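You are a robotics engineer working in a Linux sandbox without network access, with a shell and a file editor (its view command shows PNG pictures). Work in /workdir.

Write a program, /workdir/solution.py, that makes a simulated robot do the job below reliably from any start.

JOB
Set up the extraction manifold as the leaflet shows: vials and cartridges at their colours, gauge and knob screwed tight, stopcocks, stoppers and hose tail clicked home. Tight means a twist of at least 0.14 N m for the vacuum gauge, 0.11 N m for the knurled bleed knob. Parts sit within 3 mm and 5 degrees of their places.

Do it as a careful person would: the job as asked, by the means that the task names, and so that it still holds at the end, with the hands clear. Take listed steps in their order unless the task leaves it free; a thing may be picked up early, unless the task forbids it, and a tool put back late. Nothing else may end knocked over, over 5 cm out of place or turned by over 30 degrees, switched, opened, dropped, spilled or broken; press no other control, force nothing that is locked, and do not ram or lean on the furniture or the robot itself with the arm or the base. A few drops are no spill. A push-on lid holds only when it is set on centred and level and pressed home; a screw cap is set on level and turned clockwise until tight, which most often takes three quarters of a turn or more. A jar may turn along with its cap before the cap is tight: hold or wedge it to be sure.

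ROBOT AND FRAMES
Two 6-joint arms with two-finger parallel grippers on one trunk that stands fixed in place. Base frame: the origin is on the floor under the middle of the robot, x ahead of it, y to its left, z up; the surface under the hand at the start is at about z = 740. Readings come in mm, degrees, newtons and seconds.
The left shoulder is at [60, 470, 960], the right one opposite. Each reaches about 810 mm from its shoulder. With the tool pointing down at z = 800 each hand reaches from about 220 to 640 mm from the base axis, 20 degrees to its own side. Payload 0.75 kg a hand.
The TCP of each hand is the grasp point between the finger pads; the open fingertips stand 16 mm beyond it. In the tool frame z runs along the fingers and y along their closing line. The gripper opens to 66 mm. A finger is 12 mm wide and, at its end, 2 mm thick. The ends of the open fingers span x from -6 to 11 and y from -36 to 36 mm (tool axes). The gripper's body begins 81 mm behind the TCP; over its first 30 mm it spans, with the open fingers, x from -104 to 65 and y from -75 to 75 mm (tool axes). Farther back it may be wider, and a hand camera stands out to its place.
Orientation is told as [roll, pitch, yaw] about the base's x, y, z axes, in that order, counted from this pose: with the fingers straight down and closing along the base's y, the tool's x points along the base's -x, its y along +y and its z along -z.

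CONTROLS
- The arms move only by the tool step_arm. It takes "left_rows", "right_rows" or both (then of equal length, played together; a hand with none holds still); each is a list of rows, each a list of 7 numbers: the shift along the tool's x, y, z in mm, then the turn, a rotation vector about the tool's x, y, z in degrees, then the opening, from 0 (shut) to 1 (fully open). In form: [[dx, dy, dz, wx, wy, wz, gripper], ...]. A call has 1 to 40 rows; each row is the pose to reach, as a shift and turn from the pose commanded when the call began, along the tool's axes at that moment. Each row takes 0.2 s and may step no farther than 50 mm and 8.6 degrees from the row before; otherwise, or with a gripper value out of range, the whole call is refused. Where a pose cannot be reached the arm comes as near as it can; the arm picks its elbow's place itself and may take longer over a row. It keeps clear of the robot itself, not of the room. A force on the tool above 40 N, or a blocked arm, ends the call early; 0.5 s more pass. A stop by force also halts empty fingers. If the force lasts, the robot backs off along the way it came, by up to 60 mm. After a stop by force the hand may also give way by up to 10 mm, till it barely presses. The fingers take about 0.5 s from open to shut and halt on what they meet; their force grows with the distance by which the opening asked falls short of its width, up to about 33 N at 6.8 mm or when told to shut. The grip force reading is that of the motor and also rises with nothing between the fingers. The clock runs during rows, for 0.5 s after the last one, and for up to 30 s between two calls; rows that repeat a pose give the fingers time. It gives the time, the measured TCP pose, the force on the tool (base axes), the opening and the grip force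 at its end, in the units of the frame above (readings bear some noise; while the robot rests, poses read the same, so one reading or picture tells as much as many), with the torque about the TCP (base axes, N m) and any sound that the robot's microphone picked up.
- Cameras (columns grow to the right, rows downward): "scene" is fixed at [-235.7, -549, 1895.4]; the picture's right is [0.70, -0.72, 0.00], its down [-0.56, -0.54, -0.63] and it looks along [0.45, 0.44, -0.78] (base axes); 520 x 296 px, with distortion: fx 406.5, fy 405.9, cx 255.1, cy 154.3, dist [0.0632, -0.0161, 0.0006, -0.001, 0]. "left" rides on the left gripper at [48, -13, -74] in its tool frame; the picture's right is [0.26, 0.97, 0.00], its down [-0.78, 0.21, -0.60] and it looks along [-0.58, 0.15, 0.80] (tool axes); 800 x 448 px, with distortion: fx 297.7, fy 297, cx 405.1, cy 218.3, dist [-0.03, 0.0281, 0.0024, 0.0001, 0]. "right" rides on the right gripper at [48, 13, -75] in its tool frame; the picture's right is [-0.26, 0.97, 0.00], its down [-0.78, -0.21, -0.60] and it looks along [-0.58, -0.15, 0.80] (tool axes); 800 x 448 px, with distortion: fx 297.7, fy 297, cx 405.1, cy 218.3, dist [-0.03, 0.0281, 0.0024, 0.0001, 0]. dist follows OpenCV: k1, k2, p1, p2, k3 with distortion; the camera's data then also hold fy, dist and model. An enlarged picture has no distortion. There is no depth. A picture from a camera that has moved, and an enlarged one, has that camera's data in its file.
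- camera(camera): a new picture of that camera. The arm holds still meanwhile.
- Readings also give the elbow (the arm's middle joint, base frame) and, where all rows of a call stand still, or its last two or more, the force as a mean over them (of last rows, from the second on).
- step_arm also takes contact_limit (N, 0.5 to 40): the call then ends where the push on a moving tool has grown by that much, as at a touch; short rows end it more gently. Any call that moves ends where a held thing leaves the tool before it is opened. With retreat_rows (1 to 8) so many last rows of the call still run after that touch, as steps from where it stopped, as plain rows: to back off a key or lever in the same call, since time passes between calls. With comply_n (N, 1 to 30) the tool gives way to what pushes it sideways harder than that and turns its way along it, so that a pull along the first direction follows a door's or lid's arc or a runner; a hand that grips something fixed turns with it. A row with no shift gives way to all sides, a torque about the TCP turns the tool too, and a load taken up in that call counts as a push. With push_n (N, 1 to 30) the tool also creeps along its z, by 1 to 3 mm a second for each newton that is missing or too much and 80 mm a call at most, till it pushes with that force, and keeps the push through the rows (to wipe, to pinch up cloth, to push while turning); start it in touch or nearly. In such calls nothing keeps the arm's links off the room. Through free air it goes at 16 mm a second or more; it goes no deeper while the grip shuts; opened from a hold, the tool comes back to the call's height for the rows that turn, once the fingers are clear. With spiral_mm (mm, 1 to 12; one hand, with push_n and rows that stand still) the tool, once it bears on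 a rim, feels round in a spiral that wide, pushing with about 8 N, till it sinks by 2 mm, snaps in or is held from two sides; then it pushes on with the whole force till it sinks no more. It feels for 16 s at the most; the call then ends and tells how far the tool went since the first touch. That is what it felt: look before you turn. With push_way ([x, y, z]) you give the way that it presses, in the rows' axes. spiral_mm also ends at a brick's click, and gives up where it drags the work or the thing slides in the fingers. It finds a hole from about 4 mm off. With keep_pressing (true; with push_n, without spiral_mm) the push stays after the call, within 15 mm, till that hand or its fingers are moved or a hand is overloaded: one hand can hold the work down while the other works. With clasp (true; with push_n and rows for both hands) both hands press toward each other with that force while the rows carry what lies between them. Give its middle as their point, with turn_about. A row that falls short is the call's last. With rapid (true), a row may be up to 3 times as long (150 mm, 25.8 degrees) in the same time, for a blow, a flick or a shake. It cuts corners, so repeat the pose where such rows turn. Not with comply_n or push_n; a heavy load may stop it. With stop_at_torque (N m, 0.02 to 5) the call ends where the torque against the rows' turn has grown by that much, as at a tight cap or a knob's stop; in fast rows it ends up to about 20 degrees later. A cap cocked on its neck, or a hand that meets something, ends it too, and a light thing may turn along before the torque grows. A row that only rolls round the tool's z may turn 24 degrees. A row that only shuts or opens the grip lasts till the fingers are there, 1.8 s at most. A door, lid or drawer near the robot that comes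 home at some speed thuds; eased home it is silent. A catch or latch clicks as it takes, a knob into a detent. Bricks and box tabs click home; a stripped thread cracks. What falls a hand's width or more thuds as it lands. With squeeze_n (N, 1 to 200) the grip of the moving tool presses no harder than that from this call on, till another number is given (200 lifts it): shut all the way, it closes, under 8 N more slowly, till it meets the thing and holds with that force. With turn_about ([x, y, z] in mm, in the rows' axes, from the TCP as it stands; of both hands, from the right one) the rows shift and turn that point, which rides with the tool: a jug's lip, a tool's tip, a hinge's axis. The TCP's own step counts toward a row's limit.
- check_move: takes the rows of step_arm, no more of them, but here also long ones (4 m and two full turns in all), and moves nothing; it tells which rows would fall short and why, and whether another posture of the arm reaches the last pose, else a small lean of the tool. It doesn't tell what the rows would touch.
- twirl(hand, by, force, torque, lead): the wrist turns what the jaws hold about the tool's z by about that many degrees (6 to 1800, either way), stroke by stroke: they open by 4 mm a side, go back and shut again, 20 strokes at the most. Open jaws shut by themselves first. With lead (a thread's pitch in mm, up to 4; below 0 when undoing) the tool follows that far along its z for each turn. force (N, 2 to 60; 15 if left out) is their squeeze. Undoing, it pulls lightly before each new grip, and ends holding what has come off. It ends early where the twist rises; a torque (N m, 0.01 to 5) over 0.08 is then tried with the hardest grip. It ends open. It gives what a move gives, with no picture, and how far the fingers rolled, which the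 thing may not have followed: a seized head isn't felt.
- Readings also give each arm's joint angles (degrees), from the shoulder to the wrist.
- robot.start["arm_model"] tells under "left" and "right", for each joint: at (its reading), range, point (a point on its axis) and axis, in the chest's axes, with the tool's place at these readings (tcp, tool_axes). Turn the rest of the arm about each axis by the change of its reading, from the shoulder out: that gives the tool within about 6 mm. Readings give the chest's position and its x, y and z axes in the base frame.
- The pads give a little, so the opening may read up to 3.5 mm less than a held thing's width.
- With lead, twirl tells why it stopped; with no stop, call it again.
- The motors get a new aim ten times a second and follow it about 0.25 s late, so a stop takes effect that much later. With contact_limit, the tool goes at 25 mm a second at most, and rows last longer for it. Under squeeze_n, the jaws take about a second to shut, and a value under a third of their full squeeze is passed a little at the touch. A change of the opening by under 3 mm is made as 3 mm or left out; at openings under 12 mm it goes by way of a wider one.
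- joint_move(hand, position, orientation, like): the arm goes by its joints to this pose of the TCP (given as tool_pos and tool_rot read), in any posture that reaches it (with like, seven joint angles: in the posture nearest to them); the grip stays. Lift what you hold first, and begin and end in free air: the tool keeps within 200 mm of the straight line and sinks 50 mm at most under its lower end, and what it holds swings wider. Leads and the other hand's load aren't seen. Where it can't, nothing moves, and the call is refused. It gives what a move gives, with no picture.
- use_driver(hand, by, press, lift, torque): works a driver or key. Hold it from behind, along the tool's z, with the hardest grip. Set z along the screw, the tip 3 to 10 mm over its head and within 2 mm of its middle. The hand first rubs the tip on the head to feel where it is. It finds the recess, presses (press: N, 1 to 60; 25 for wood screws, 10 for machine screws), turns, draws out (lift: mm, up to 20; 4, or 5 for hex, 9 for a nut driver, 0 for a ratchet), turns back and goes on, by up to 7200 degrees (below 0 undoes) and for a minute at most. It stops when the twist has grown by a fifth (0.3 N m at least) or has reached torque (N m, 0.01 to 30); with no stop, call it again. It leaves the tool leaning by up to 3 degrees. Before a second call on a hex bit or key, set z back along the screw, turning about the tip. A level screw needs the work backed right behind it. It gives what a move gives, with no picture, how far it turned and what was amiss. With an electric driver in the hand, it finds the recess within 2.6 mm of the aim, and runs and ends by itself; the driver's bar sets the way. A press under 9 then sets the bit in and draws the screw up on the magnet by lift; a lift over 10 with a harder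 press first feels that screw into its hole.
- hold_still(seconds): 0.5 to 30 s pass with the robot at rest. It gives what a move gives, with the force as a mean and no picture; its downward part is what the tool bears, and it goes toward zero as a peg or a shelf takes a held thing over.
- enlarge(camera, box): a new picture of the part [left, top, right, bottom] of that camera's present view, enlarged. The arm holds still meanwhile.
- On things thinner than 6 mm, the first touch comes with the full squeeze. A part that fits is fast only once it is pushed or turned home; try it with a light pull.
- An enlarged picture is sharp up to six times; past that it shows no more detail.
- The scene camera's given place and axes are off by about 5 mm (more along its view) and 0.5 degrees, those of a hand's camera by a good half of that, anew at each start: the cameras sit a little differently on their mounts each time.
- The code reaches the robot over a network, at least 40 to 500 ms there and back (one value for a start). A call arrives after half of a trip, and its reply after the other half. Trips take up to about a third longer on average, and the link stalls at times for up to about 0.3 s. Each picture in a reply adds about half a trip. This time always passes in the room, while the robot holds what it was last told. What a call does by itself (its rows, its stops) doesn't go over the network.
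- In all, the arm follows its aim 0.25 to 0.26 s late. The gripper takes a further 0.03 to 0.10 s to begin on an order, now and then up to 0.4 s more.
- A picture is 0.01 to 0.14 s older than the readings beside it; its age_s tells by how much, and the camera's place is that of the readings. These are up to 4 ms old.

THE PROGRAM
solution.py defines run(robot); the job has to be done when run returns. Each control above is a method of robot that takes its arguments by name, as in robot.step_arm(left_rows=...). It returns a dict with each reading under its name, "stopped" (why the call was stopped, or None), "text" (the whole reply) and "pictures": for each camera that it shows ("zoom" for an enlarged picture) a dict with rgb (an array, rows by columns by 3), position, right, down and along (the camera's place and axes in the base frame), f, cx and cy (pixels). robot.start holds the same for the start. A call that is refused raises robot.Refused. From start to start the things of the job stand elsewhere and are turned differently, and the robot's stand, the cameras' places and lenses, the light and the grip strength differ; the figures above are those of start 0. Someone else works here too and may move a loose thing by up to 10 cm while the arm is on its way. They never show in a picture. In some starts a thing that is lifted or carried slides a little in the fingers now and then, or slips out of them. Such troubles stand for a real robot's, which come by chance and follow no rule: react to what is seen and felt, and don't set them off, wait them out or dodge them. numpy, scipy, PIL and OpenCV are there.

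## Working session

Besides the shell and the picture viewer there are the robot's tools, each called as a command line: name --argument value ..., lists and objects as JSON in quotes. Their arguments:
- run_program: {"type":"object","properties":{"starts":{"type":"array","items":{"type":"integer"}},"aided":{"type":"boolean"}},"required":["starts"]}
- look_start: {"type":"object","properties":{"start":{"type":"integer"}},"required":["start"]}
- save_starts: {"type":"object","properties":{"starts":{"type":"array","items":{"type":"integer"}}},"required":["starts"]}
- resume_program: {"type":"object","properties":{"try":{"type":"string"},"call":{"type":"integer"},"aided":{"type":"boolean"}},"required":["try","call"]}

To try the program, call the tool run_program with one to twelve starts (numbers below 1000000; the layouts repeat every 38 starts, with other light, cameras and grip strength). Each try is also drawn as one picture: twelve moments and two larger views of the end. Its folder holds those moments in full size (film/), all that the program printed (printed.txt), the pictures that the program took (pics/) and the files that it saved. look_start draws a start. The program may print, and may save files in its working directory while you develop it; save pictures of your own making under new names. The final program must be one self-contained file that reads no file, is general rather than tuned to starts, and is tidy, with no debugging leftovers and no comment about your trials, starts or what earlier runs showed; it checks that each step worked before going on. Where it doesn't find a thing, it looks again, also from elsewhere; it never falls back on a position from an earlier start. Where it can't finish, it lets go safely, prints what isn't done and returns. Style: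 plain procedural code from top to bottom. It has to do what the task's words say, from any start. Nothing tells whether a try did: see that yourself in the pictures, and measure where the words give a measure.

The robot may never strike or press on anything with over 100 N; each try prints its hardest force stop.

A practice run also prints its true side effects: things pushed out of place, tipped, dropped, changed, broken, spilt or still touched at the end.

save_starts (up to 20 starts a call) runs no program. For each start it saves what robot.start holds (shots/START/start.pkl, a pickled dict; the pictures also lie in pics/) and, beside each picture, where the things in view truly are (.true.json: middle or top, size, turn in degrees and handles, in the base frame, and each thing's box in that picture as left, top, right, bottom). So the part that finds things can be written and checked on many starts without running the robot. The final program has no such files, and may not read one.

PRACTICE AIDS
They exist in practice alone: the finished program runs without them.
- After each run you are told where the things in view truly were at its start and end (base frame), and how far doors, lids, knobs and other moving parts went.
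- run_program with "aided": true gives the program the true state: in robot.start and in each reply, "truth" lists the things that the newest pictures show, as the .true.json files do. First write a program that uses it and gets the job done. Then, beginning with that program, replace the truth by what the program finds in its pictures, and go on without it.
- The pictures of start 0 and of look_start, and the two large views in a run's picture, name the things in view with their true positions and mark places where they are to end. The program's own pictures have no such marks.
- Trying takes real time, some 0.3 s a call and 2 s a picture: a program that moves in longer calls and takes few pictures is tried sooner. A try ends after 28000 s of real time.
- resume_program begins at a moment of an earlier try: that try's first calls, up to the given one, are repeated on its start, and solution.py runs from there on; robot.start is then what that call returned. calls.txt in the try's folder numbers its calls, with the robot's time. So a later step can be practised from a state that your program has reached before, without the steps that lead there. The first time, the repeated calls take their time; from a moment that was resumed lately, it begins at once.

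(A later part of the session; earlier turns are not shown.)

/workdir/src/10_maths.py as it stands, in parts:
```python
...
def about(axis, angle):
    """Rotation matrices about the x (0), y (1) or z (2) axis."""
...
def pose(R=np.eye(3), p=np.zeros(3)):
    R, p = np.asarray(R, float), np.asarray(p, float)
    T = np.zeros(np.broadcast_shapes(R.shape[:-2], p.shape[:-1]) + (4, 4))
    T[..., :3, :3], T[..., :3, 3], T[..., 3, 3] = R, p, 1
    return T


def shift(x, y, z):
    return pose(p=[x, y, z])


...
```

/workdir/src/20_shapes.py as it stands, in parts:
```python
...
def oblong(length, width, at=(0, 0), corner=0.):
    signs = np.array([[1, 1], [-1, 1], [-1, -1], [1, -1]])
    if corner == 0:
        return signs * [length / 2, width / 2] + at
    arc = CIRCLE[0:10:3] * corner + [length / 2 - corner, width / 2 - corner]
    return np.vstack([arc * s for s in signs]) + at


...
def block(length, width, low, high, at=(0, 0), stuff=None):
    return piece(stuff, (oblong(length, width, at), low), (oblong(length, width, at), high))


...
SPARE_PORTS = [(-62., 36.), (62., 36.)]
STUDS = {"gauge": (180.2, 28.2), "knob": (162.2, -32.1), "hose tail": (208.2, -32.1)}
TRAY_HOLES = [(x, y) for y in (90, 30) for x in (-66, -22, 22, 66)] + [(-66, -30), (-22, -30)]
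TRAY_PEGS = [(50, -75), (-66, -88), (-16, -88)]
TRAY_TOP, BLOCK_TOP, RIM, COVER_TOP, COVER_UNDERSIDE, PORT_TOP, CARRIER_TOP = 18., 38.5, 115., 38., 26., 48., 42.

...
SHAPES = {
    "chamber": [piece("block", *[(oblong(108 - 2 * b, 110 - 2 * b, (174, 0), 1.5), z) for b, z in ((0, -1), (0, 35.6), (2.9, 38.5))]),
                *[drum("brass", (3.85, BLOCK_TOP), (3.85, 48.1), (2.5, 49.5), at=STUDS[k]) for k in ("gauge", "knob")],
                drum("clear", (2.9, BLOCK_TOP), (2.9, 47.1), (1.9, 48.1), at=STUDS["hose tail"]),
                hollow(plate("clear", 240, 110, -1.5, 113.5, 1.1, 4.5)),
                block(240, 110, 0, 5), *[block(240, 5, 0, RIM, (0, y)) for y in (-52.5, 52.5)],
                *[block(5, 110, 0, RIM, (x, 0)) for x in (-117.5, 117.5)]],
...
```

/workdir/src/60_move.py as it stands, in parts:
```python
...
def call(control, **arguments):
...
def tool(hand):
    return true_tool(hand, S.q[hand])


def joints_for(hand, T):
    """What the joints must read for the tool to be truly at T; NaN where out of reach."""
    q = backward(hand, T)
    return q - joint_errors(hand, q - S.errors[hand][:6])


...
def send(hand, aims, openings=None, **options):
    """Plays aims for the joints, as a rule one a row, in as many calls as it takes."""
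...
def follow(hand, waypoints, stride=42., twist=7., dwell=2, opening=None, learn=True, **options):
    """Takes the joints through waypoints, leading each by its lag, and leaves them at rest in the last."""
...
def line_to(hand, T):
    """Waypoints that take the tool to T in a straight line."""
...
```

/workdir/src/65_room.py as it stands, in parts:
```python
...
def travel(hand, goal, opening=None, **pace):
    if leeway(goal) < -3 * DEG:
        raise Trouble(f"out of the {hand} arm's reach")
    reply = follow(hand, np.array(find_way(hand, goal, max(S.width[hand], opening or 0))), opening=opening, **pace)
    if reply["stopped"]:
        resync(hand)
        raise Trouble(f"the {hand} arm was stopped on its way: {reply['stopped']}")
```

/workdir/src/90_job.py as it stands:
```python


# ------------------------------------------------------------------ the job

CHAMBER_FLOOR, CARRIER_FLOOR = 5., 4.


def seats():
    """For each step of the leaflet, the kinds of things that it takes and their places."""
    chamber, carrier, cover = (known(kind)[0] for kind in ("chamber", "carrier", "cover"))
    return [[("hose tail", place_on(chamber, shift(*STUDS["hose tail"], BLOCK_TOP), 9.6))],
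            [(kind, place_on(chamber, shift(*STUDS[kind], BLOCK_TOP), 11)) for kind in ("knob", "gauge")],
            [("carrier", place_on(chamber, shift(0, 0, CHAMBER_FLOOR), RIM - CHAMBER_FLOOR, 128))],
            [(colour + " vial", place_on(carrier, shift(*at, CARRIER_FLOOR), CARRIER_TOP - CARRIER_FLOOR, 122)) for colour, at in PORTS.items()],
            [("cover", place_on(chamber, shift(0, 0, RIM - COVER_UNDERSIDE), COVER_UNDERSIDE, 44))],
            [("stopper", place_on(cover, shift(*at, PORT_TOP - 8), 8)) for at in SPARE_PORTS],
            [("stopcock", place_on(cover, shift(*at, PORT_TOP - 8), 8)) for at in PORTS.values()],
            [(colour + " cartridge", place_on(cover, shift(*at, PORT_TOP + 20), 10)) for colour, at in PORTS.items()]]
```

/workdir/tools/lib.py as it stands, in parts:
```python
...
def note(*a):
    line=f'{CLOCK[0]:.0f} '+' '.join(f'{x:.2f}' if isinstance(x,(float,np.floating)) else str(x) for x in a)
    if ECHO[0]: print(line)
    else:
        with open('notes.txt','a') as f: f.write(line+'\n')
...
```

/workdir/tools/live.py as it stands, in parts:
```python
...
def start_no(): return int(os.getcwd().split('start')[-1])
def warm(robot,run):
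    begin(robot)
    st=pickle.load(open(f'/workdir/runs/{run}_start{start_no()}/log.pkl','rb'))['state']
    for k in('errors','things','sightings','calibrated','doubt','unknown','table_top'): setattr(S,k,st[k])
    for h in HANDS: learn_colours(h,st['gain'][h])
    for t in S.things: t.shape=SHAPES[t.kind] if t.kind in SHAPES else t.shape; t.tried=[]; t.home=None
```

```bash
cd /workdir && python - <<'E'
def sub(f,a,b,n=1):
    s=open(f).read(); assert s.count(a)>=1,(f,a); open(f,'w').write(s.replace(a,b) if n==0 else s.replace(a,b,n))
sub('src/20_shapes.py','((0, -1), (0, 35.6), (2.9, 38.5))]),','((0, .3), (0, 37.2), (2.9, 40))]),')
sub('src/20_shapes.py','oblong(108 - 2 * b, 110 - 2 * b, (174, 0), 1.5)','oblong(107.4 - 2 * b, 109.6 - 2 * b, (174.5, 0), 1.5)')
sub('src/20_shapes.py','(3.85, BLOCK_TOP), (3.85, 48.1), (2.5, 49.5)','(3.8, BLOCK_TOP), (3.8, 49.5), (2.5, 50.9)')
sub('src/20_shapes.py','(2.9, 47.1), (1.9, 48.1)','(2.9, 48.5), (1.9, 49.5)')
sub('src/20_shapes.py','240, 110, -1.5, 113.5, 1.1, 4.5','240, 110, .5, 114.4, 1.1, 4.5')
sub('src/20_shapes.py','"gauge": (180.2, 28.2), "knob": (162.2, -32.1), "hose tail": (208.2, -32.1)','"gauge": (180.3, 28.2), "knob": (162.3, -32.), "hose tail": (208.3, -32.)')
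sub('src/20_shapes.py','= 18., 38.5, 115.','= 18., 40., 115.')
sub('src/20_shapes.py','block(240, 110, 0, 5)','block(240, 110, 0, 8)')
sub('src/90_job.py','CHAMBER_FLOOR, CARRIER_FLOOR = 5., 4.','CHAMBER_FLOOR, CARRIER_FLOOR, COVER_SEAT = 8., 4., 91.')
sub('src/90_job.py','shift(0, 0, RIM - COVER_UNDERSIDE), COVER_UNDERSIDE, 44','shift(0, 0, COVER_SEAT), RIM - COVER_SEAT, 44')
E
cp solution.py tools/exp19.py; cat > solution.py <<'E'
import sys; sys.path.insert(0,'/workdir/tools')
from live import *
@guarded
def run(robot):
    warm(robot,'W'); n=start_no()
    hand,p,tilt={0:('left',[430,150,950],10),7:('left',[530,0,980],45),8:('right',[430,168,980],50)}[n]
    out=np.arctan2(*(np.array(p)-SHOULDER[hand])[1::-1])
    T=pose(about(2,out)@about(1,-tilt*DEG)@TOOL_DOWN,p); travel(hand,joints_for(hand,T),22); q0=S.q[hand].copy(); a0=S.aim[hand].copy(); note('q',q0/DEG,lag(hand,q0)[1]/DEG)
    stair=np.r_[np.arange(1,13),np.arange(11,-13,-1),np.arange(-11,1)]*.1*DEG
    for s in stair:
        r=send(hand,[a0+s*np.array([1,2,1,1,1,1])]); note('all',round(s/DEG,1),(S.q[hand]-q0)/DEG,r[hand+'_joint angles'])
    for s in stair[:30]:
        send(hand,[a0+s*np.array([0,0,1,0,0,0])]); note('j3',round(s/DEG,1),(S.q[hand]-q0)/DEG)
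    for k in range(4): call('hold_still',seconds=1); note('hold',(S.q[hand]-q0)/DEG)
    for up in (5,5,5,5,12,12,12,12):
        follow(hand,line_to(hand,shift(0,0,up)@T),10,4,dwell=1,learn=False); follow(hand,line_to(hand,T),10,4,learn=False); note('cycle',up,(S.q[hand]-joints_for(hand,T))/DEG,tool(hand)[:3,3]-T[:3,3])
E
python tools/mock.py 7; python tools/mock.py 8
```

```text
cpu 1 calls 103
mock time 125
         ~~^^^^^^^^^^^^
  File "solution.py", line 16, in run
    follow(hand,line_to(hand,shift(0,0,up)@T),10,4,dwell=1,learn=False); follow(hand,line_to(hand,T),10,4,learn=False); note('cycle',up,(S.q[hand]-joints_for(hand,T))/DEG,tool(hand)[:3,3]-T[:3,3])
                ~~~~~~~^^^^^^^^^^^^^^^^^^^^^^
  File "/workdir/src/60_move.py", line 132, in line_to
    raise Trouble(f"the {hand} arm cannot go straight there")
lib.Trouble: the right arm cannot go straight there

cpu 1 calls 95
mock time 110
```

run_program --starts '[0,7,8]'

```text
start 0: the program ran to its end; ended at 131 s after 103 calls; force stops 0; side effects: none; picture: runs/020_start0/film.png
truly, at the start (base frame, mm): glass manifold chamber middle [436.0, 187.0, 797.0], turned 65.0 degrees; vial carrier middle [283.0, 522.0, 788.0], turned -91.0 degrees; manifold cover middle [618.0, 541.0, 772.0], turned -147.0 degrees; red collection vial middle [382.0, 501.0, 786.0], turned 145.0 degrees; red extraction cartridge middle [442.0, -133.0, 790.0], turned -95.0 degrees; yellow collection vial middle [409.0, 657.0, 786.0], turned 171.0 degrees; yellow extraction cartridge middle [667.0, -170.0, 782.0], turned 42.0 degrees; green collection vial middle [391.0, 412.0, 786.0], turned -88.0 degrees; green extraction cartridge middle [544.0, -97.0, 782.0], turned -31.0 degrees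; blue collection vial middle [448.0, 540.0, 786.0], turned -27.0 degrees; blue extraction cartridge middle [535.0, -164.0, 782.0], turned -137.0 degrees; stopcock middle [382.0, -84.0, 769.0], turned -95.0 degrees; stopcock middle [378.0, -127.0, 769.0], turned -95.0 degrees; stopcock middle [375.0, -171.0, 769.0], turned -95.0 degrees; stopcock middle [556.0, -351.0, 745.0], turned -31.0 degrees; port stopper middle [326.0, -79.0, 763.0], turned -95.0 degrees
truly, at the end (base frame, mm): glass manifold chamber middle [436.0, 187.0, 797.0], turned 65.0 degrees; vial carrier middle [283.0, 522.0, 788.0], turned -91.0 degrees; manifold cover middle [618.0, 541.0, 772.0], turned -147.0 degrees; red collection vial middle [382.0, 501.0, 786.0], turned 145.0 degrees; red extraction cartridge middle [442.0, -133.0, 790.0], turned -95.0 degrees; yellow collection vial middle [409.0, 657.0, 786.0], turned 171.0 degrees; yellow extraction cartridge middle [667.0, -170.0, 782.0], turned 42.0 degrees; green collection vial middle [391.0, 412.0, 786.0], turned -88.0 degrees; green extraction cartridge middle [544.0, -97.0, 782.0], turned -31.0 degrees; blue collection vial middle [448.0, 540.0, 786.0], turned -27.0 degrees; blue extraction cartridge middle [535.0, -164.0, 782.0], turned -137.0 degrees; stopcock middle [382.0, -84.0, 769.0], turned -95.0 degrees; stopcock middle [378.0, -127.0, 769.0], turned -95.0 degrees; stopcock middle [375.0, -171.0, 769.0], turned -95.0 degrees; stopcock middle [556.0, -351.0, 745.0], turned -31.0 degrees; port stopper middle [326.0, -79.0, 763.0], turned -95.0 degrees
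cpu 1 calls 103

start 7: the program ran to its end; ended at 150 s after 103 calls; force stops 0; side effects: none; picture: runs/020_start7/film.png
truly, at the start (base frame, mm): glass manifold chamber middle [466.0, 190.0, 797.0], turned 81.0 degrees; vial carrier middle [277.0, 497.0, 788.0], turned -94.0 degrees; manifold cover middle [598.0, 540.0, 772.0], turned -175.0 degrees; red collection vial middle [331.0, 306.0, 786.0], turned 161.0 degrees; red extraction cartridge middle [596.0, -146.0, 782.0], turned -31.0 degrees; yellow collection vial middle [383.0, 694.0, 786.0], turned -167.0 degrees; yellow extraction cartridge middle [505.0, -221.0, 790.0], turned -90.0 degrees; green collection vial middle [480.0, 438.0, 786.0], turned 24.0 degrees; green extraction cartridge middle [536.0, 2.0, 752.0], turned -6.0 degrees; blue collection vial middle [391.0, 642.0, 786.0], turned -112.0 degrees; blue extraction cartridge middle [573.0, -215.0, 782.0], turned 83.0 degrees; stopcock middle [419.0, -48.0, 745.0], turned 92.0 degrees; stopcock middle [441.0, -133.0, 769.0], turned -90.0 degrees; stopcock middle [441.0, -177.0, 769.0], turned -90.0 degrees; stopcock middle [559.0, -289.0, 745.0], turned 14.0 degrees; port stopper middle [387.0, -27.0, 746.0], turned 10.0 degrees
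truly, at the end (base frame, mm): glass manifold chamber middle [466.0, 190.0, 797.0], turned 81.0 degrees; vial carrier middle [277.0, 497.0, 788.0], turned -94.0 degrees; manifold cover middle [598.0, 540.0, 772.0], turned -175.0 degrees; red collection vial middle [331.0, 306.0, 786.0], turned 161.0 degrees; red extraction cartridge middle [596.0, -146.0, 782.0], turned -31.0 degrees; yellow collection vial middle [383.0, 694.0, 786.0], turned -167.0 degrees; yellow extraction cartridge middle [505.0, -221.0, 790.0], turned -90.0 degrees; green collection vial middle [480.0, 438.0, 786.0], turned 24.0 degrees; green extraction cartridge middle [536.0, 2.0, 752.0], turned -6.0 degrees; blue collection vial middle [391.0, 642.0, 786.0], turned -112.0 degrees; blue extraction cartridge middle [573.0, -215.0, 782.0], turned 83.0 degrees; stopcock middle [559.0, -289.0, 745.0], turned 14.0 degrees; port stopper middle [387.0, -27.0, 746.0], turned 10.0 degrees; port stopper middle [385.0, -133.0, 763.0], turned -90.0 degrees; vacuum gauge middle [332.0, -243.0, 776.0], turned -178.0 degrees; knurled bleed knob middle [316.0, -138.0, 770.0], turned 163.0 degrees
cpu 1 calls 103

start 8: the program ran to its end; ended at 102 s after 95 calls; force stops 0; side effects: none; picture: runs/020_start8/film.png
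truly, at the start (base frame, mm): glass manifold chamber middle [415.0, 192.0, 797.0], turned -54.0 degrees; vial carrier middle [282.0, 512.0, 788.0], turned -99.0 degrees; manifold cover middle [554.0, 517.0, 772.0], turned -67.0 degrees; red collection vial middle [376.0, 505.0, 786.0], turned -95.0 degrees; red extraction cartridge middle [619.0, -148.0, 782.0], turned -47.0 degrees; yellow collection vial middle [525.0, 706.0, 786.0], turned 165.0 degrees; yellow extraction cartridge middle [427.0, -326.0, 752.0], turned 173.0 degrees; green collection vial middle [391.0, 402.0, 786.0], turned -106.0 degrees; blue collection vial middle [409.0, 592.0, 786.0], turned -9.0 degrees; blue extraction cartridge middle [434.0, -193.0, 790.0], turned -92.0 degrees; stopcock middle [417.0, -30.0, 745.0], turned -130.0 degrees; stopcock middle [372.0, -147.0, 769.0], turned -92.0 degrees; stopcock middle [370.0, -191.0, 769.0], turned -92.0 degrees; stopcock middle [369.0, -235.0, 769.0], turned -92.0 degrees; port stopper middle [329.0, -42.0, 746.0], turned -151.0 degrees; vacuum gauge middle [241.0, -275.0, 760.0], turned 100.0 degrees
truly, at the end (base frame, mm): glass manifold chamber middle [415.0, 192.0, 797.0], turned -54.0 degrees; vial carrier middle [282.0, 512.0, 788.0], turned -99.0 degrees; manifold cover middle [554.0, 517.0, 772.0], turned -67.0 degrees; red collection vial middle [376.0, 505.0, 786.0], turned -95.0 degrees; red extraction cartridge middle [619.0, -148.0, 782.0], turned -47.0 degrees; yellow collection vial middle [525.0, 706.0, 786.0], turned 165.0 degrees; yellow extraction cartridge middle [427.0, -326.0, 752.0], turned 173.0 degrees; green collection vial middle [391.0, 402.0, 786.0], turned -106.0 degrees; blue collection vial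 middle [409.0, 592.0, 786.0], turned -9.0 degrees; blue extraction cartridge middle [434.0, -193.0, 790.0], turned -92.0 degrees; stopcock middle [417.0, -30.0, 745.0], turned -130.0 degrees; stopcock middle [372.0, -147.0, 769.0], turned -92.0 degrees; port stopper middle [329.0, -42.0, 746.0], turned -151.0 degrees; vacuum gauge middle [241.0, -275.0, 760.0], turned 100.0 degrees; knurled bleed knob middle [258.0, -151.0, 770.0], turned -92.0 degrees; hose tail middle [248.0, -22.0, 747.0], turned 153.0 degrees
         ~~^^^^^^^^^^^^
  File "solution.py", line 16, in run
    follow(hand,line_to(hand,shift(0,0,up)@T),10,4,dwell=1,learn=False); follow(hand,line_to(hand,T),10,4,learn=False); note('cycle',up,(S.q[hand]-joints_for(hand,T))/DEG,tool(hand)[:3,3]-T[:3,3])
                ~~~~~~~^^^^^^^^^^^^^^^^^^^^^^
  File "/workdir/src/60_move.py", line 132, in line_to
    raise Trouble(f"the {hand} arm cannot go straight there")
lib.Trouble: the right arm cannot go straight there

cpu 1 calls 95
```

```bash
cd /workdir && cat > /tmp/a.py <<'E'
import re,numpy as np,cv2
im=np.full((900,1600,3),255,np.uint8)
for r,n in enumerate((0,7,8)):
    L=open(f'/workdir/runs/020_start{n}/notes.txt').read().split('\n'); print(L[0]); 
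    for l in L:
        if 'hold' in l or 'cycle' in l: print(l)
    for tag in('all','j3'):
        A=np.array([[float(x) for x in re.findall(r'-?\d+\.?\d*',l.split(tag)[1])][:7] for l in L if f' {tag} ' in l])
        for j in range(6) if tag=='all' else [2]:
            c=j if tag=='all' else 6; k=2 if j==1 else 1
            P=np.c_[110+c*228+A[:,0]*85,150+r*300-A[:,1+j]/k*110].astype(np.int32); cv2.polylines(im,[P],False,(200,0,0),1,cv2.LINE_AA)
            for p in P: cv2.circle(im,tuple(map(int,p)),2,(0,0,255),-1)
            cv2.line(im,(110+c*228-102,150+r*300+132),(110+c*228+102,150+r*300-132),(200,200,200))
cv2.imwrite('/workdir/v/m.png',im)
E
rm v/m.png; python /tmp/a.py
```

```text
14 q [-40.55  21.    82.6   -2.11  65.48   1.71] [0.23 1.17 0.5  0.08 0.24 0.12]
96 hold [-0.25 -0.57 -0.81  0.21  0.27 -0.32]
98 hold [-0.26 -0.55 -0.86  0.21  0.26 -0.32]
100 hold [-0.23 -0.57 -0.89  0.21  0.31 -0.32]
102 hold [-0.23 -0.54 -0.93  0.21  0.32 -0.32]
105 cycle 5 [ 0.09  0.15 -0.29 -0.08  0.32  0.13] [0.52 0.21 0.21]
109 cycle 5 [ 0.11  0.12 -0.06 -0.08 -0.15  0.24] [ 0.99 -0.   -0.6 ]
112 cycle 5 [ 0.06 -0.01 -0.24 -0.03  0.23  0.2 ] [0.52 0.1  1.32]
116 cycle 5 [ 0.19 -0.06 -0.   -0.05  0.02  0.32] [0.89 1.1  0.51]
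119 cycle 12 [ 0.02  0.45 -0.47 -0.01  0.15  0.03] [ 1.32 -0.9  -1.29]
124 cycle 12 [ 0.1   0.1  -0.15  0.02  0.16  0.11] [ 0.71  0.61 -0.08]
127 cycle 12 [-0.15  0.09 -0.03  0.1  -0.13 -0.22] [-0.17 -1.12 -0.48]
131 cycle 12 [-0.06  0.04  0.1   0.19 -0.04 -0.19] [-0.17  0.31 -0.87]
16 q [-45.94  36.88  61.24   0.76  35.94  -3.24] [0.13 1.28 0.51 0.08 0.29 0.24]
111 hold [ 0.07 -0.85 -0.25 -0.26  0.13  0.17]
113 hold [ 0.07 -0.82 -0.37 -0.26  0.21  0.14]
115 hold [ 0.08 -0.79 -0.47 -0.26  0.25  0.14]
117 hold [ 0.09 -0.76 -0.53 -0.25  0.24  0.14]
121 cycle 5 [ 0.06 -0.14  0.03 -0.18  0.15 -0.07] [-0.16  0.58  1.  ]
125 cycle 5 [ 0.08 -0.14  0.02 -0.36  0.06  0.47] [-0.07  0.28  1.4 ]
129 cycle 5 [ 0.02  0.13  0.2  -0.28 -0.17  0.24] [-0.36 -0.11 -2.59]
133 cycle 5 [ 0.05 -0.06  0.18 -0.21 -0.18  0.23] [-0.06  0.19 -0.3 ]
137 cycle 12 [ 0.05 -0.09  0.03 -0.3  -0.02  0.15] [-0.05  0.07  0.89]
141 cycle 12 [ 0.05  0.01 -0.17 -0.01  0.15  0.05] [0.55 0.28 0.8 ]
145 cycle 12 [ 0.04 -0.21  0.23  0.02 -0.01  0.06] [-0.26  0.88  0.69]
150 cycle 12 [ 0.02 -0.1   0.21 -0.31 -0.02  0.13] [-0.76  0.18 -0.41]
15 q [58.84 59.16 21.09  3.03 47.7   2.03] [0.14 1.33 0.52 0.1  0.3  0.15]
82 hold [-0.07 -0.46  0.69 -0.35 -0.64  0.36]
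84 hold [-0.05  0.03  1.86 -0.43 -1.66  0.38]
85 hold [-0.04 -0.05  1.98 -0.43 -1.73  0.38]
87 hold [-0.03 -0.07  1.99 -0.43 -1.71  0.38]
90 cycle 5 [-0.02 -0.85  1.62  0.33 -0.86 -0.31] [-0.91 -0.37  0.6 ]
94 cycle 5 [-0.01  0.29  1.99 -0.28 -1.41  0.3 ] [  0.82  -0.34 -15.63]
98 cycle 5 [-0.01 -0.1   1.86 -0.14 -0.92  0.22] [ -0.02  -0.94 -10.86]
102 cycle 5 [-0.01 -0.1   1.11 -0.16 -0.98  0.22] [ 0.67  0.2  -4.82]
    follow(hand,line_to(hand,shift(0,0,up)@T),10,4,dwell=1,learn=False); follow(hand,line_to(hand,T),10,4,learn=False); note('cycle',up,(S.q[hand]-joints_for(hand,T))/DEG,tool(hand)[:3,3]-T[:3,3])
```

View /workdir/v/m.png

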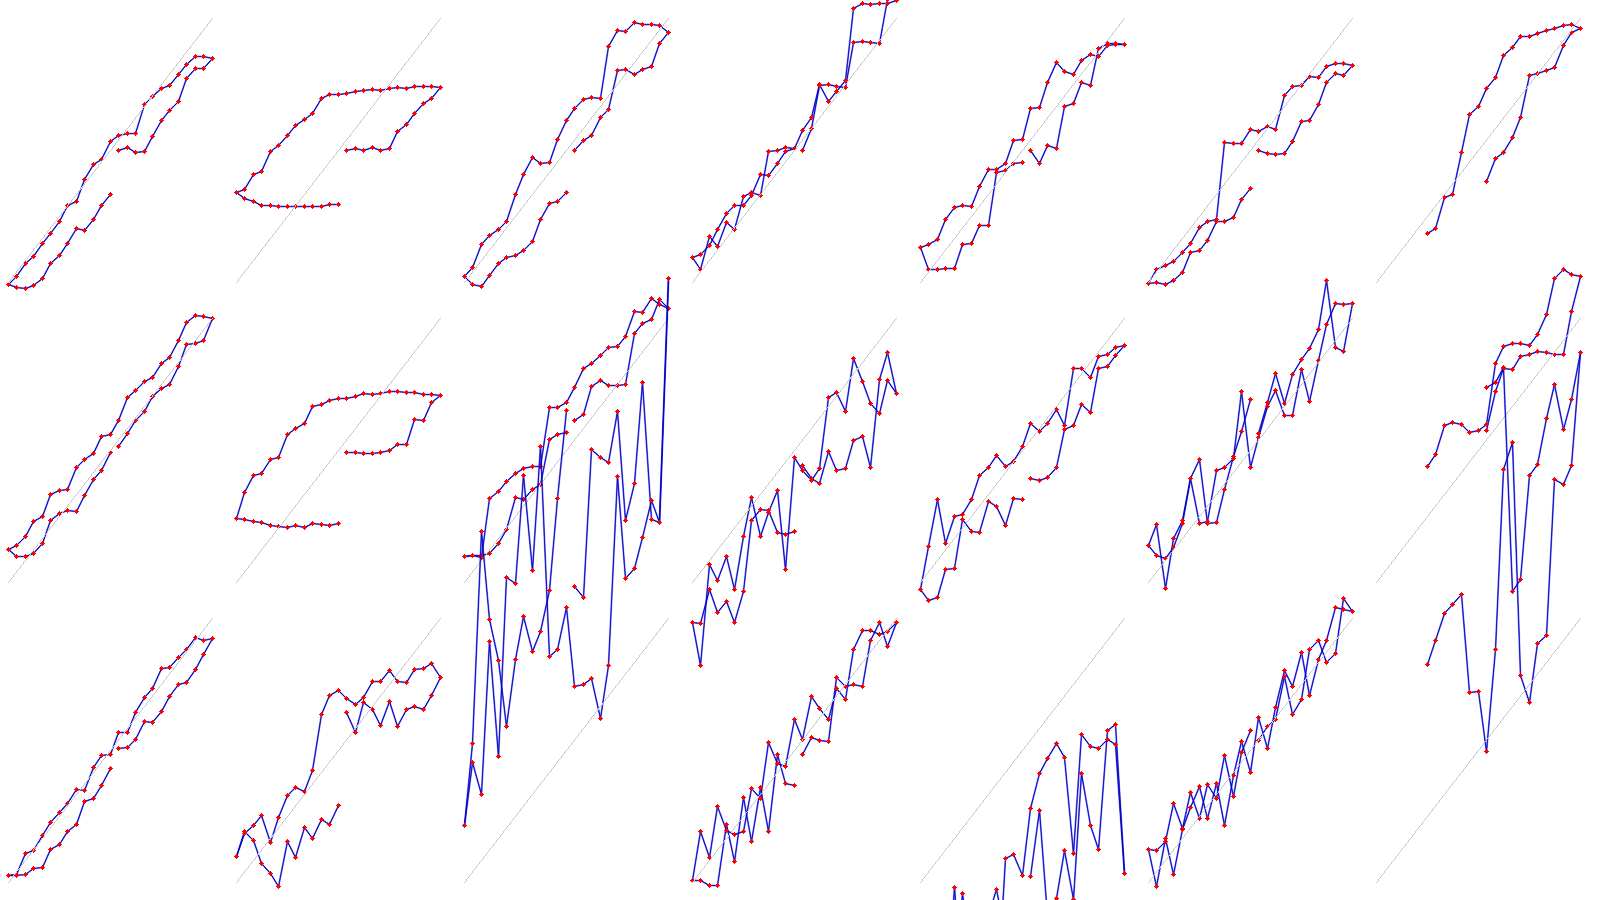

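```bash
cd /workdir && ls && wc -l src/*.py tools/*.py
```

```text
cal1.pkl
pics
runs
shots
solution.py
src
start0
tools
v
    15 src/00_head.py
   177 src/10_maths.py
   158 src/20_shapes.py
   221 src/30_views.py
   103 src/40_calib.py
   200 src/50_find.py
   182 src/60_move.py
   170 src/65_room.py
   234 src/70_survey.py
   151 src/72_parts.py
   169 src/75_grips.py
   151 src/80_handle.py
    18 src/90_job.py
    89 tools/ana.py
    21 tools/cal1.py
    57 tools/cal2.py
    29 tools/collect.py
    50 tools/dev.py
    22 tools/exp19.py
    21 tools/layouts.py
    93 tools/lib.py
    47 tools/live.py
    15 tools/mkwarm.py
    47 tools/mock.py
    14 tools/mont.py
    24 tools/recal.py
    13 tools/show.py
    13 tools/t_leaf.py
    44 tools/t_model.py
    41 tools/t_parts.py
    37 tools/t_plan.py
    41 tools/t_plates.py
    27 tools/t_seek.py
     9 tools/t_stiff.py
    13 tools/t_stiff2.py
    12 tools/t_survey.py
    11 tools/t_vial.py
  2739 total
```

```bash
cd /workdir && cat src/00_head.py src/10_maths.py src/20_shapes.py
```

```text
"""Sets up the extraction manifold: fittings, carrier, vials, cover, stoppers, stopcocks, cartridges."""
from functools import lru_cache
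from types import SimpleNamespace as Record

import cv2
import numpy as np
from scipy.spatial.transform import Rotation

S = Record()  # all that is known of the robot and the bench; run() fills it


class Trouble(Exception):
    """A step did not work out."""


# ------------------------------------------------------------------ poses (4 x 4, mm and radians)

DEG = np.pi / 180
EX, EY, EZ = np.eye(3)


def unit(v):
    v = np.asarray(v, float)
    return v / (np.linalg.norm(v, axis=-1, keepdims=True) + 1e-12)


def norm(v):
    return np.linalg.norm(v, axis=-1)


def dot(a, b):
    return (a * b).sum(-1)


def turn(v):
    """Rotation matrices from rotation vectors."""
    v = np.asarray(v, float)
    if v.ndim == 1:
        return cv2.Rodrigues(v)[0]
    return Rotation.from_rotvec(v.reshape(-1, 3)).as_matrix().reshape(v.shape + (3,))


def turn_vector(R):
    if R.ndim == 2:
        return Rotation.from_matrix(R).as_rotvec()
    return Rotation.from_matrix(R.reshape(-1, 3, 3)).as_rotvec().reshape(R.shape[:-1])


def about(axis, angle):
    """Rotation matrices about the x (0), y (1) or z (2) axis."""
    c, s = np.cos(angle), np.sin(angle)
    R = np.zeros(np.shape(angle) + (3, 3))
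    i, j = (axis + 1) % 3, (axis + 2) % 3
    R[..., axis, axis] = 1
    R[..., i, i] = R[..., j, j] = c
    R[..., j, i], R[..., i, j] = s, -s
    return R


def pose(R=np.eye(3), p=np.zeros(3)):
    R, p = np.asarray(R, float), np.asarray(p, float)
    T = np.zeros(np.broadcast_shapes(R.shape[:-2], p.shape[:-1]) + (4, 4))
    T[..., :3, :3], T[..., :3, 3], T[..., 3, 3] = R, p, 1
    return T


def shift(x, y, z):
    return pose(p=[x, y, z])


def level(x, y, z, yaw):
    return pose(about(2, yaw), np.stack(np.broadcast_arrays(x, y, z), -1))


def yaw_of(T):
    return np.arctan2(T[..., 1, 0], T[..., 0, 0])


def inv(T):
    R = np.swapaxes(T[..., :3, :3], -1, -2)
    return pose(R, -(R @ T[..., :3, 3:])[..., 0])


def apply(T, X):
    """Points X (n x 3, or one point) carried by the pose or poses T."""
    X = np.asarray(X, float)
    if X.ndim == 1:
        return T[..., :3, :3] @ X + T[..., :3, 3]
    return X @ np.swapaxes(T[..., :3, :3], -1, -2) + T[..., None, :3, 3]


def nudge(d):
    """A pose from a shift and a rotation vector."""
    d = np.asarray(d, float)
    return pose(turn(d[..., 3:]), d[..., :3])


def gap(A, B):
    """The shift and rotation vector that lead from A to B, in A's axes."""
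    D = inv(A) @ B
    return np.concatenate([D[..., :3, 3], turn_vector(D[..., :3, :3])], -1)


def wrap(a):
    return (a + np.pi) % (2 * np.pi) - np.pi


def angle_between(a, b):
    return np.arccos(np.clip(dot(unit(a), unit(b)), -1, 1))


def swing(a, b):
    """The least rotation that takes direction a to direction b."""
    axis = np.cross(a, b)
    if norm(axis) < 1e-9:
        axis = np.cross(a, [.36, .48, .8])
    return turn(unit(axis) * angle_between(a, b))


# ------------------------------------------------------------------ the arms' geometry

HANDS = ("left", "right")
OTHER = {"left": "right", "right": "left"}
SIDE = {"left": 1, "right": -1}
SHOULDER = {h: np.array([60., 470. * SIDE[h], 960.]) for h in HANDS}
UPPER_ARM, FOREARM, HAND_LENGTH = np.array([59.55, 0, 300]), 300., 199.7
JOINT_AXES = (2, 1, 1, 2, 1, 2)
TOOL_DOWN = np.diag([-1., 1, -1])
FULL_OPENING = 66.


def chain(hand, q):
    """For joint angles q: a point on each joint's axis, the axes, and the tool's pose."""
    q = np.asarray(q, float)
    R, frames = np.eye(3), []
    for k, axis in enumerate(JOINT_AXES):
        R = R @ about(axis, q[..., k])
        frames.append(R)
    elbow = SHOULDER[hand] + frames[1] @ UPPER_ARM
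    wrist = elbow + FOREARM * frames[2][..., 2]
    shoulder = SHOULDER[hand] + 0 * elbow
    points = np.stack([shoulder, shoulder, elbow, wrist, wrist, wrist], -2)
    axes = np.stack([F[..., axis] for F, axis in zip(frames, JOINT_AXES)], -2)
    return points, axes, pose(R, wrist + HAND_LENGTH * R[..., 2])


def forward(hand, q):
    return chain(hand, q)[2]


def jacobian(hand, q):
    points, axes, T = chain(hand, q)
    return np.vstack([np.cross(axes, T[:3, 3] - points).T, axes.T])


def backward(hand, T):
    """Joint angles for tool poses T, with the wrist bent downward; NaN where out of reach."""
    d = T[..., :3, 3] - HAND_LENGTH * T[..., :3, 2] - SHOULDER[hand]
    upper, slant = norm(UPPER_ARM), np.arctan2(UPPER_ARM[0], UPPER_ARM[2])
    c = (dot(d, d) - upper ** 2 - FOREARM ** 2) / (2 * upper * FOREARM)
    bend = np.arccos(np.where(abs(c) <= 1, c, np.nan))
    waist = np.arctan2(d[..., 1], d[..., 0])
    lean = (np.arctan2(np.hypot(d[..., 0], d[..., 1]), d[..., 2]) - slant
            - np.arctan2(FOREARM * np.sin(bend), upper + FOREARM * np.cos(bend)))
    M = about(1, -(lean + bend + slant)) @ about(2, -waist) @ T[..., :3, :3]
    return np.stack([waist, lean, bend + slant, np.arctan2(M[..., 1, 2], M[..., 0, 2]),
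                     np.arccos(np.clip(M[..., 2, 2], -1, 1)), np.arctan2(M[..., 2, 1], -M[..., 2, 0])], -1)


def flipped(q):
    """The same tool pose with the wrist bent the other way."""
    return np.concatenate([q[..., :3], wrap(q[..., 3:4] + np.pi), -q[..., 4:5], wrap(q[..., 5:] + np.pi)], -1)


def backward_near(hand, T, near):
    q = backward(hand, T)
    other = flipped(q)
    return np.where((norm(wrap(q - near)) <= norm(wrap(other - near)))[..., None], q, other)


def weight_torque(hand, q):
    """Roughly what the arm's own weight asks of each joint, in N m."""
    points, axes, T = chain(hand, q)
    shoulder, elbow, wrist = points[..., 1, :], points[..., 2, :], points[..., 3, :]
    masses = ((.8, (shoulder + elbow) / 2, 2), (.6, .45 * elbow + .55 * wrist, 3),
              (.9, wrist + 80 * T[..., :3, 2] - 10 * T[..., :3, 0], 6))
    torque = 0
    for kg, centre, carriers in masses:
        lever = centre[..., None, :] - points
        moment = lever[..., 0] * axes[..., 1] - lever[..., 1] * axes[..., 0]
        torque = torque + kg * .00981 * moment * (np.arange(6) < carriers)
    return torque


# ------------------------------------------------------------------ the shapes of things

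TABLE = 740.
COLOUR_PLACES = {"red": -84., "yellow": -40., "green": 40., "blue": 84.}
CIRCLE = 1.002 * np.stack([np.cos(np.arange(36) * 10 * DEG), np.sin(np.arange(36) * 10 * DEG)], 1)


def piece(stuff, *layers):
    """A convex piece of one material (None: not looked for), spanned by outlines (n x 2) at heights."""
    points = np.vstack([np.c_[outline, np.full(len(outline), z)] for outline, z in layers])
    least, most = points.min(0), points.max(0)
    return Record(stuff=stuff, points=points, low=least[2], high=most[2], least=least, most=most, middle=(least + most) / 2,
                  half=(most - least) / 2, round=len(layers[0][0]) == len(CIRCLE), solid=most[2] > least[2])


def hollow(outline):
    """A piece that is seen but not touched."""
    outline.solid = False
    return outline


def drum(stuff, *profile, at=(0, 0)):
    """A round piece from pairs of radius and height."""
    return piece(stuff, *[(CIRCLE * radius + at, z) for radius, z in profile])


def oblong(length, width, at=(0, 0), corner=0.):
    signs = np.array([[1, 1], [-1, 1], [-1, -1], [1, -1]])
    if corner == 0:
        return signs * [length / 2, width / 2] + at
    arc = CIRCLE[0:10:3] * corner + [length / 2 - corner, width / 2 - corner]
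    return np.vstack([arc * s for s in signs]) + at


def finger(side, width):
    """One finger of a gripper that is so far open, in the tool's frame: its blade and its knuckle."""
    def layer(x0, x1, y0, y1, z):
        return oblong(x1 - x0, y1 - y0, ((x0 + x1) / 2, side * (width + y0 + y1) / 2)), z
    waist = layer(-21.3, 18, 5, 25.7, -38)
    knuckle = [layer(-26, 21.6 + 12 * np.cos(a), 6, 31, -57 - 12 * np.sin(a)) for a in np.arange(-3, 3) * .5]
    return [piece("black", layer(-2.7, 7.2, -.1, 1.7, 16.5), waist), piece("black", layer(-21.3, 10, 5, 25.7, -38), *knuckle)]


def plate(stuff, length, width, low, high, bevel, corner=0., at=(0, 0)):
    inner, outer = oblong(length - 2 * bevel, width - 2 * bevel, at, corner), oblong(length, width, at, corner)
    return piece(stuff, (inner, low), (outer, low + bevel), (outer, high - bevel), (inner, high))


def colour_squares(length, width, y, z):
    return [piece(colour, (oblong(length, width, (x, y)), z)) for colour, x in COLOUR_PLACES.items()]


def block(length, width, low, high, at=(0, 0), stuff=None):
    return piece(stuff, (oblong(length, width, at), low), (oblong(length, width, at), high))


def lattice(length, width, columns, rows, at=(0, 0), rim=False):
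    points = np.stack(np.meshgrid(np.linspace(-.5, .5, columns), np.linspace(-.5, .5, rows)), -1).reshape(-1, 2)
    return points[(abs(points).max(1) > .49) | (not rim)] * [length, width] + at


PORTS = {colour: (x, 0.) for colour, x in COLOUR_PLACES.items()}
SPARE_PORTS = [(-62., 36.), (62., 36.)]
STUDS = {"gauge": (180.3, 28.2), "knob": (162.3, -32.), "hose tail": (208.3, -32.)}
TRAY_HOLES = [(x, y) for y in (90, 30) for x in (-66, -22, 22, 66)] + [(-66, -30), (-22, -30)]
TRAY_PEGS = [(50, -75), (-66, -88), (-16, -88)]
TRAY_TOP, BLOCK_TOP, RIM, COVER_TOP, COVER_UNDERSIDE, PORT_TOP, CARRIER_TOP = 18., 40., 115., 38., 26., 48., 42.


def spigot(stuff, length):
    return drum(stuff, (1.5, 0), (2.35, .9), (2.35, length))


def cartridge(colour):
    return [drum(colour, (11.45, 42.8), (11.45, 69.8)), drum("pale", (11.25, 10), (11.25, 42.8)), spigot("pale", 10),
            drum("clear", (11.25, 69.8), (11.25, 83.4)), drum("clear", (13.5, 83.4), (13.5, 85))]


def vial(colour):
    return [drum(colour, (14.3, 43), (14.3, 77)), drum("clear", (14, 0), (14, 43)), drum("clear", (14, 77), (14, 92))]


SHAPES = {
    "chamber": [piece("block", *[(oblong(107.4 - 2 * b, 109.6 - 2 * b, (174.5, 0), 1.5), z) for b, z in ((0, .3), (0, 37.2), (2.9, 40))]),
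                *[drum("brass", (3.8, BLOCK_TOP), (3.8, 49.5), (2.5, 50.9), at=STUDS[k]) for k in ("gauge", "knob")],
                drum("clear", (2.9, BLOCK_TOP), (2.9, 48.5), (1.9, 49.5), at=STUDS["hose tail"]),
                hollow(plate("clear", 240, 110, .5, 114.4, 1.1, 4.5)),
                block(240, 110, 0, 8), *[block(240, 5, 0, RIM, (0, y)) for y in (-52.5, 52.5)],
                *[block(5, 110, 0, RIM, (x, 0)) for x in (-117.5, 117.5)]],
    "cover": [plate("white", 240, 110, COVER_UNDERSIDE, COVER_TOP, 1.8), *colour_squares(26, 24, -36, COVER_TOP + .1),
              drum("black", (11.9, COVER_TOP + .2), (11.9, 61.5), (9.5, 64)),
              *[drum("hole", (2.6, COVER_TOP + 8.7), at=at) for at in [*PORTS.values(), *SPARE_PORTS]],
              *[drum(None, (6, COVER_TOP), (6, PORT_TOP), at=at) for at in [*PORTS.values(), *SPARE_PORTS]],
              block(220, 90, 0, COVER_UNDERSIDE)],
    "carrier": [plate("white", 220, 90, CARRIER_TOP - .8, CARRIER_TOP, .3, 6), *colour_squares(26, 18, -31, CARRIER_TOP + .01),
                drum("pale", (9, CARRIER_TOP + .02), (9, 94), (7, 96)), block(220, 90, 0, CARRIER_TOP)],
    "tray": [plate("tray", 180, 240, 3.6, TRAY_TOP, .1, 8), *[drum("black", (3.05, TRAY_TOP - 1.2), at=at) for at in TRAY_HOLES],
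             block(180, 240, 0, 4),
             *[drum(None, (3, TRAY_TOP), (3, TRAY_TOP + 10), at=at) for at in TRAY_PEGS]],
    "leaflet": [block(420, 297, -1, 0, stuff="pale"), block(420, 297, -70, -1)],
    "stopcock": [drum("pale", (5.95, 8), (5.95, 37.5), (5.4, 38)), spigot("pale", 8),
                 block(5.2, 4.3, 14.9, 20.1, (0, -8.15), "orange"), block(4, 3.5, 8.5, 26.5, (0, -12.05), "orange")],
    "stopper": [drum("black", (6.5, 8), (6.5, 24.3), (4.8, 26)), spigot("black", 8)],
    "hose tail": [drum("clear", (7.2, 0), (8, .8), (8, 13.6), (7.2, 14.4)), drum("clear", (4, 14.4), (4, 20.3)),
                  *[drum("clear", (5, z), (3.5, z + 5.9)) for z in (20.3, 26.2, 32.1)]],
    "knob": [drum("brass", (12.8, 12.5), (12.8, 22), (10.8, 24)), drum("brass", (8.6, 0), (8.6, 12.5))],
    "gauge": [drum("black", (22, 15.6), (22, 35.7), (20.7, 37)), drum("pale", (19.55, 37.01)), drum("brass", (7.8, 0), (7.8, 15.6))],
    **{colour + " cartridge": cartridge(colour) for colour in COLOUR_PLACES},
    **{colour + " vial": vial(colour) for colour in COLOUR_PLACES},
}
LEAFLET_LEAN = about(0, 63 * DEG)
# What the large things look like from above: groups of material, weight, height and points.
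PATTERNS = {
    "chamber": [("block", 1, BLOCK_TOP, lattice(70, 85, 4, 4, (178, 0))),
                ("table", .7, BLOCK_TOP, np.r_[lattice(70, 150, 3, 2, (180, 0)), lattice(0, 80, 1, 3, (248, 0))]),
                ("brass", .4, BLOCK_TOP + 7, [STUDS["gauge"]]), ("brass", .4, BLOCK_TOP + 7, [STUDS["knob"]]),
                ("glass", .3, 60, lattice(180, 60, 4, 2))],
    "cover": [("white", 1, COVER_TOP, lattice(225, 98, 6, 3, rim=True)),
              ("white", -1, COVER_TOP, lattice(270, 140, 6, 3, rim=True)), ("black", .4, 55, [(0, 0)]),
              *[(colour, .4, COVER_TOP, [(x, -36)]) for colour, x in COLOUR_PLACES.items()]],
    "carrier": [("white", 1, CARRIER_TOP, lattice(208, 78, 6, 3, rim=True)),
                ("white", -1, CARRIER_TOP, lattice(245, 115, 6, 3, rim=True)), ("black", -.8, 55, [(0, 0)]),
                *[(colour, .4, CARRIER_TOP, [(x, -31)]) for colour, x in COLOUR_PLACES.items()]],
    "tray": [("tray", 1, TRAY_TOP, lattice(160, 220, 5, 6)), ("table", .7, TRAY_TOP, lattice(215, 275, 5, 6, rim=True))],
    "leaflet": [*[("pale", .25, 132.3 + y * np.sin(63 * DEG), lattice(400, 0, 9, 1, (0, y * np.cos(63 * DEG))))
                  for y in (-138, -70, 30, 138)],
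                ("table", .5, 0, lattice(400, 0, 9, 1, (0, -82))), ("pale", -.4, 30, lattice(450, 0, 2, 1, (0, -52)))],
}


def rest(kind, name, tilt, roll=0., sunk=0.):
    """A way for a part to rest: its pose over the spot below its middle, with its top leaning toward x."""
    R = about(1, tilt * DEG) @ about(2, roll * DEG)
    X = np.vstack([p.points for p in SHAPES[kind]]) @ R.T
    middle = R @ [0, 0, HEIGHT[kind] / 2]
    return Record(name=name, T=pose(R, [-middle[0], -middle[1], -X[:, 2].min() - sunk]), sunk=sunk,
                  round=tilt in (0, 180) and kind != "stopcock")


def family(kind):
    return kind.split()[-1] if kind.split()[0] in COLOUR_PLACES else kind


PLATES = ("chamber", "tray", "cover", "carrier")
HEIGHT = {kind: max(p.high for p in shape) for kind, shape in SHAPES.items()}
STANCES = {
    "vial": [("upright", 0), ("lying", 90)],
    "cartridge": [("upright", 0), ("plugged", 0, 0, 10), ("lying", 88.3), ("inverted", 180)],
    "stopcock": [("plugged", 0, 0, 8), ("lying", 90, 19), ("lying", 90, 161)],
    "stopper": [("plugged", 0, 0, 8), ("lying", 90), ("inverted", 180)],
    "gauge": [("upright", 0), ("inverted", 180), ("leaning", 50), ("lying", 90)],
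    "knob": [("upright", 0), ("inverted", 180), ("lying", 90), ("leaning", 67)],
    "hose tail": [("upright", 0), ("lying", 90), ("leaning", 97)],
}
RESTS = {kind: [rest(kind, *stance) for stance in STANCES[family(kind)]] for kind in SHAPES if family(kind) in STANCES}
PART_COUNTS = {kind: {"stopcock": 4, "stopper": 2}.get(kind, 1) for kind in RESTS}
```

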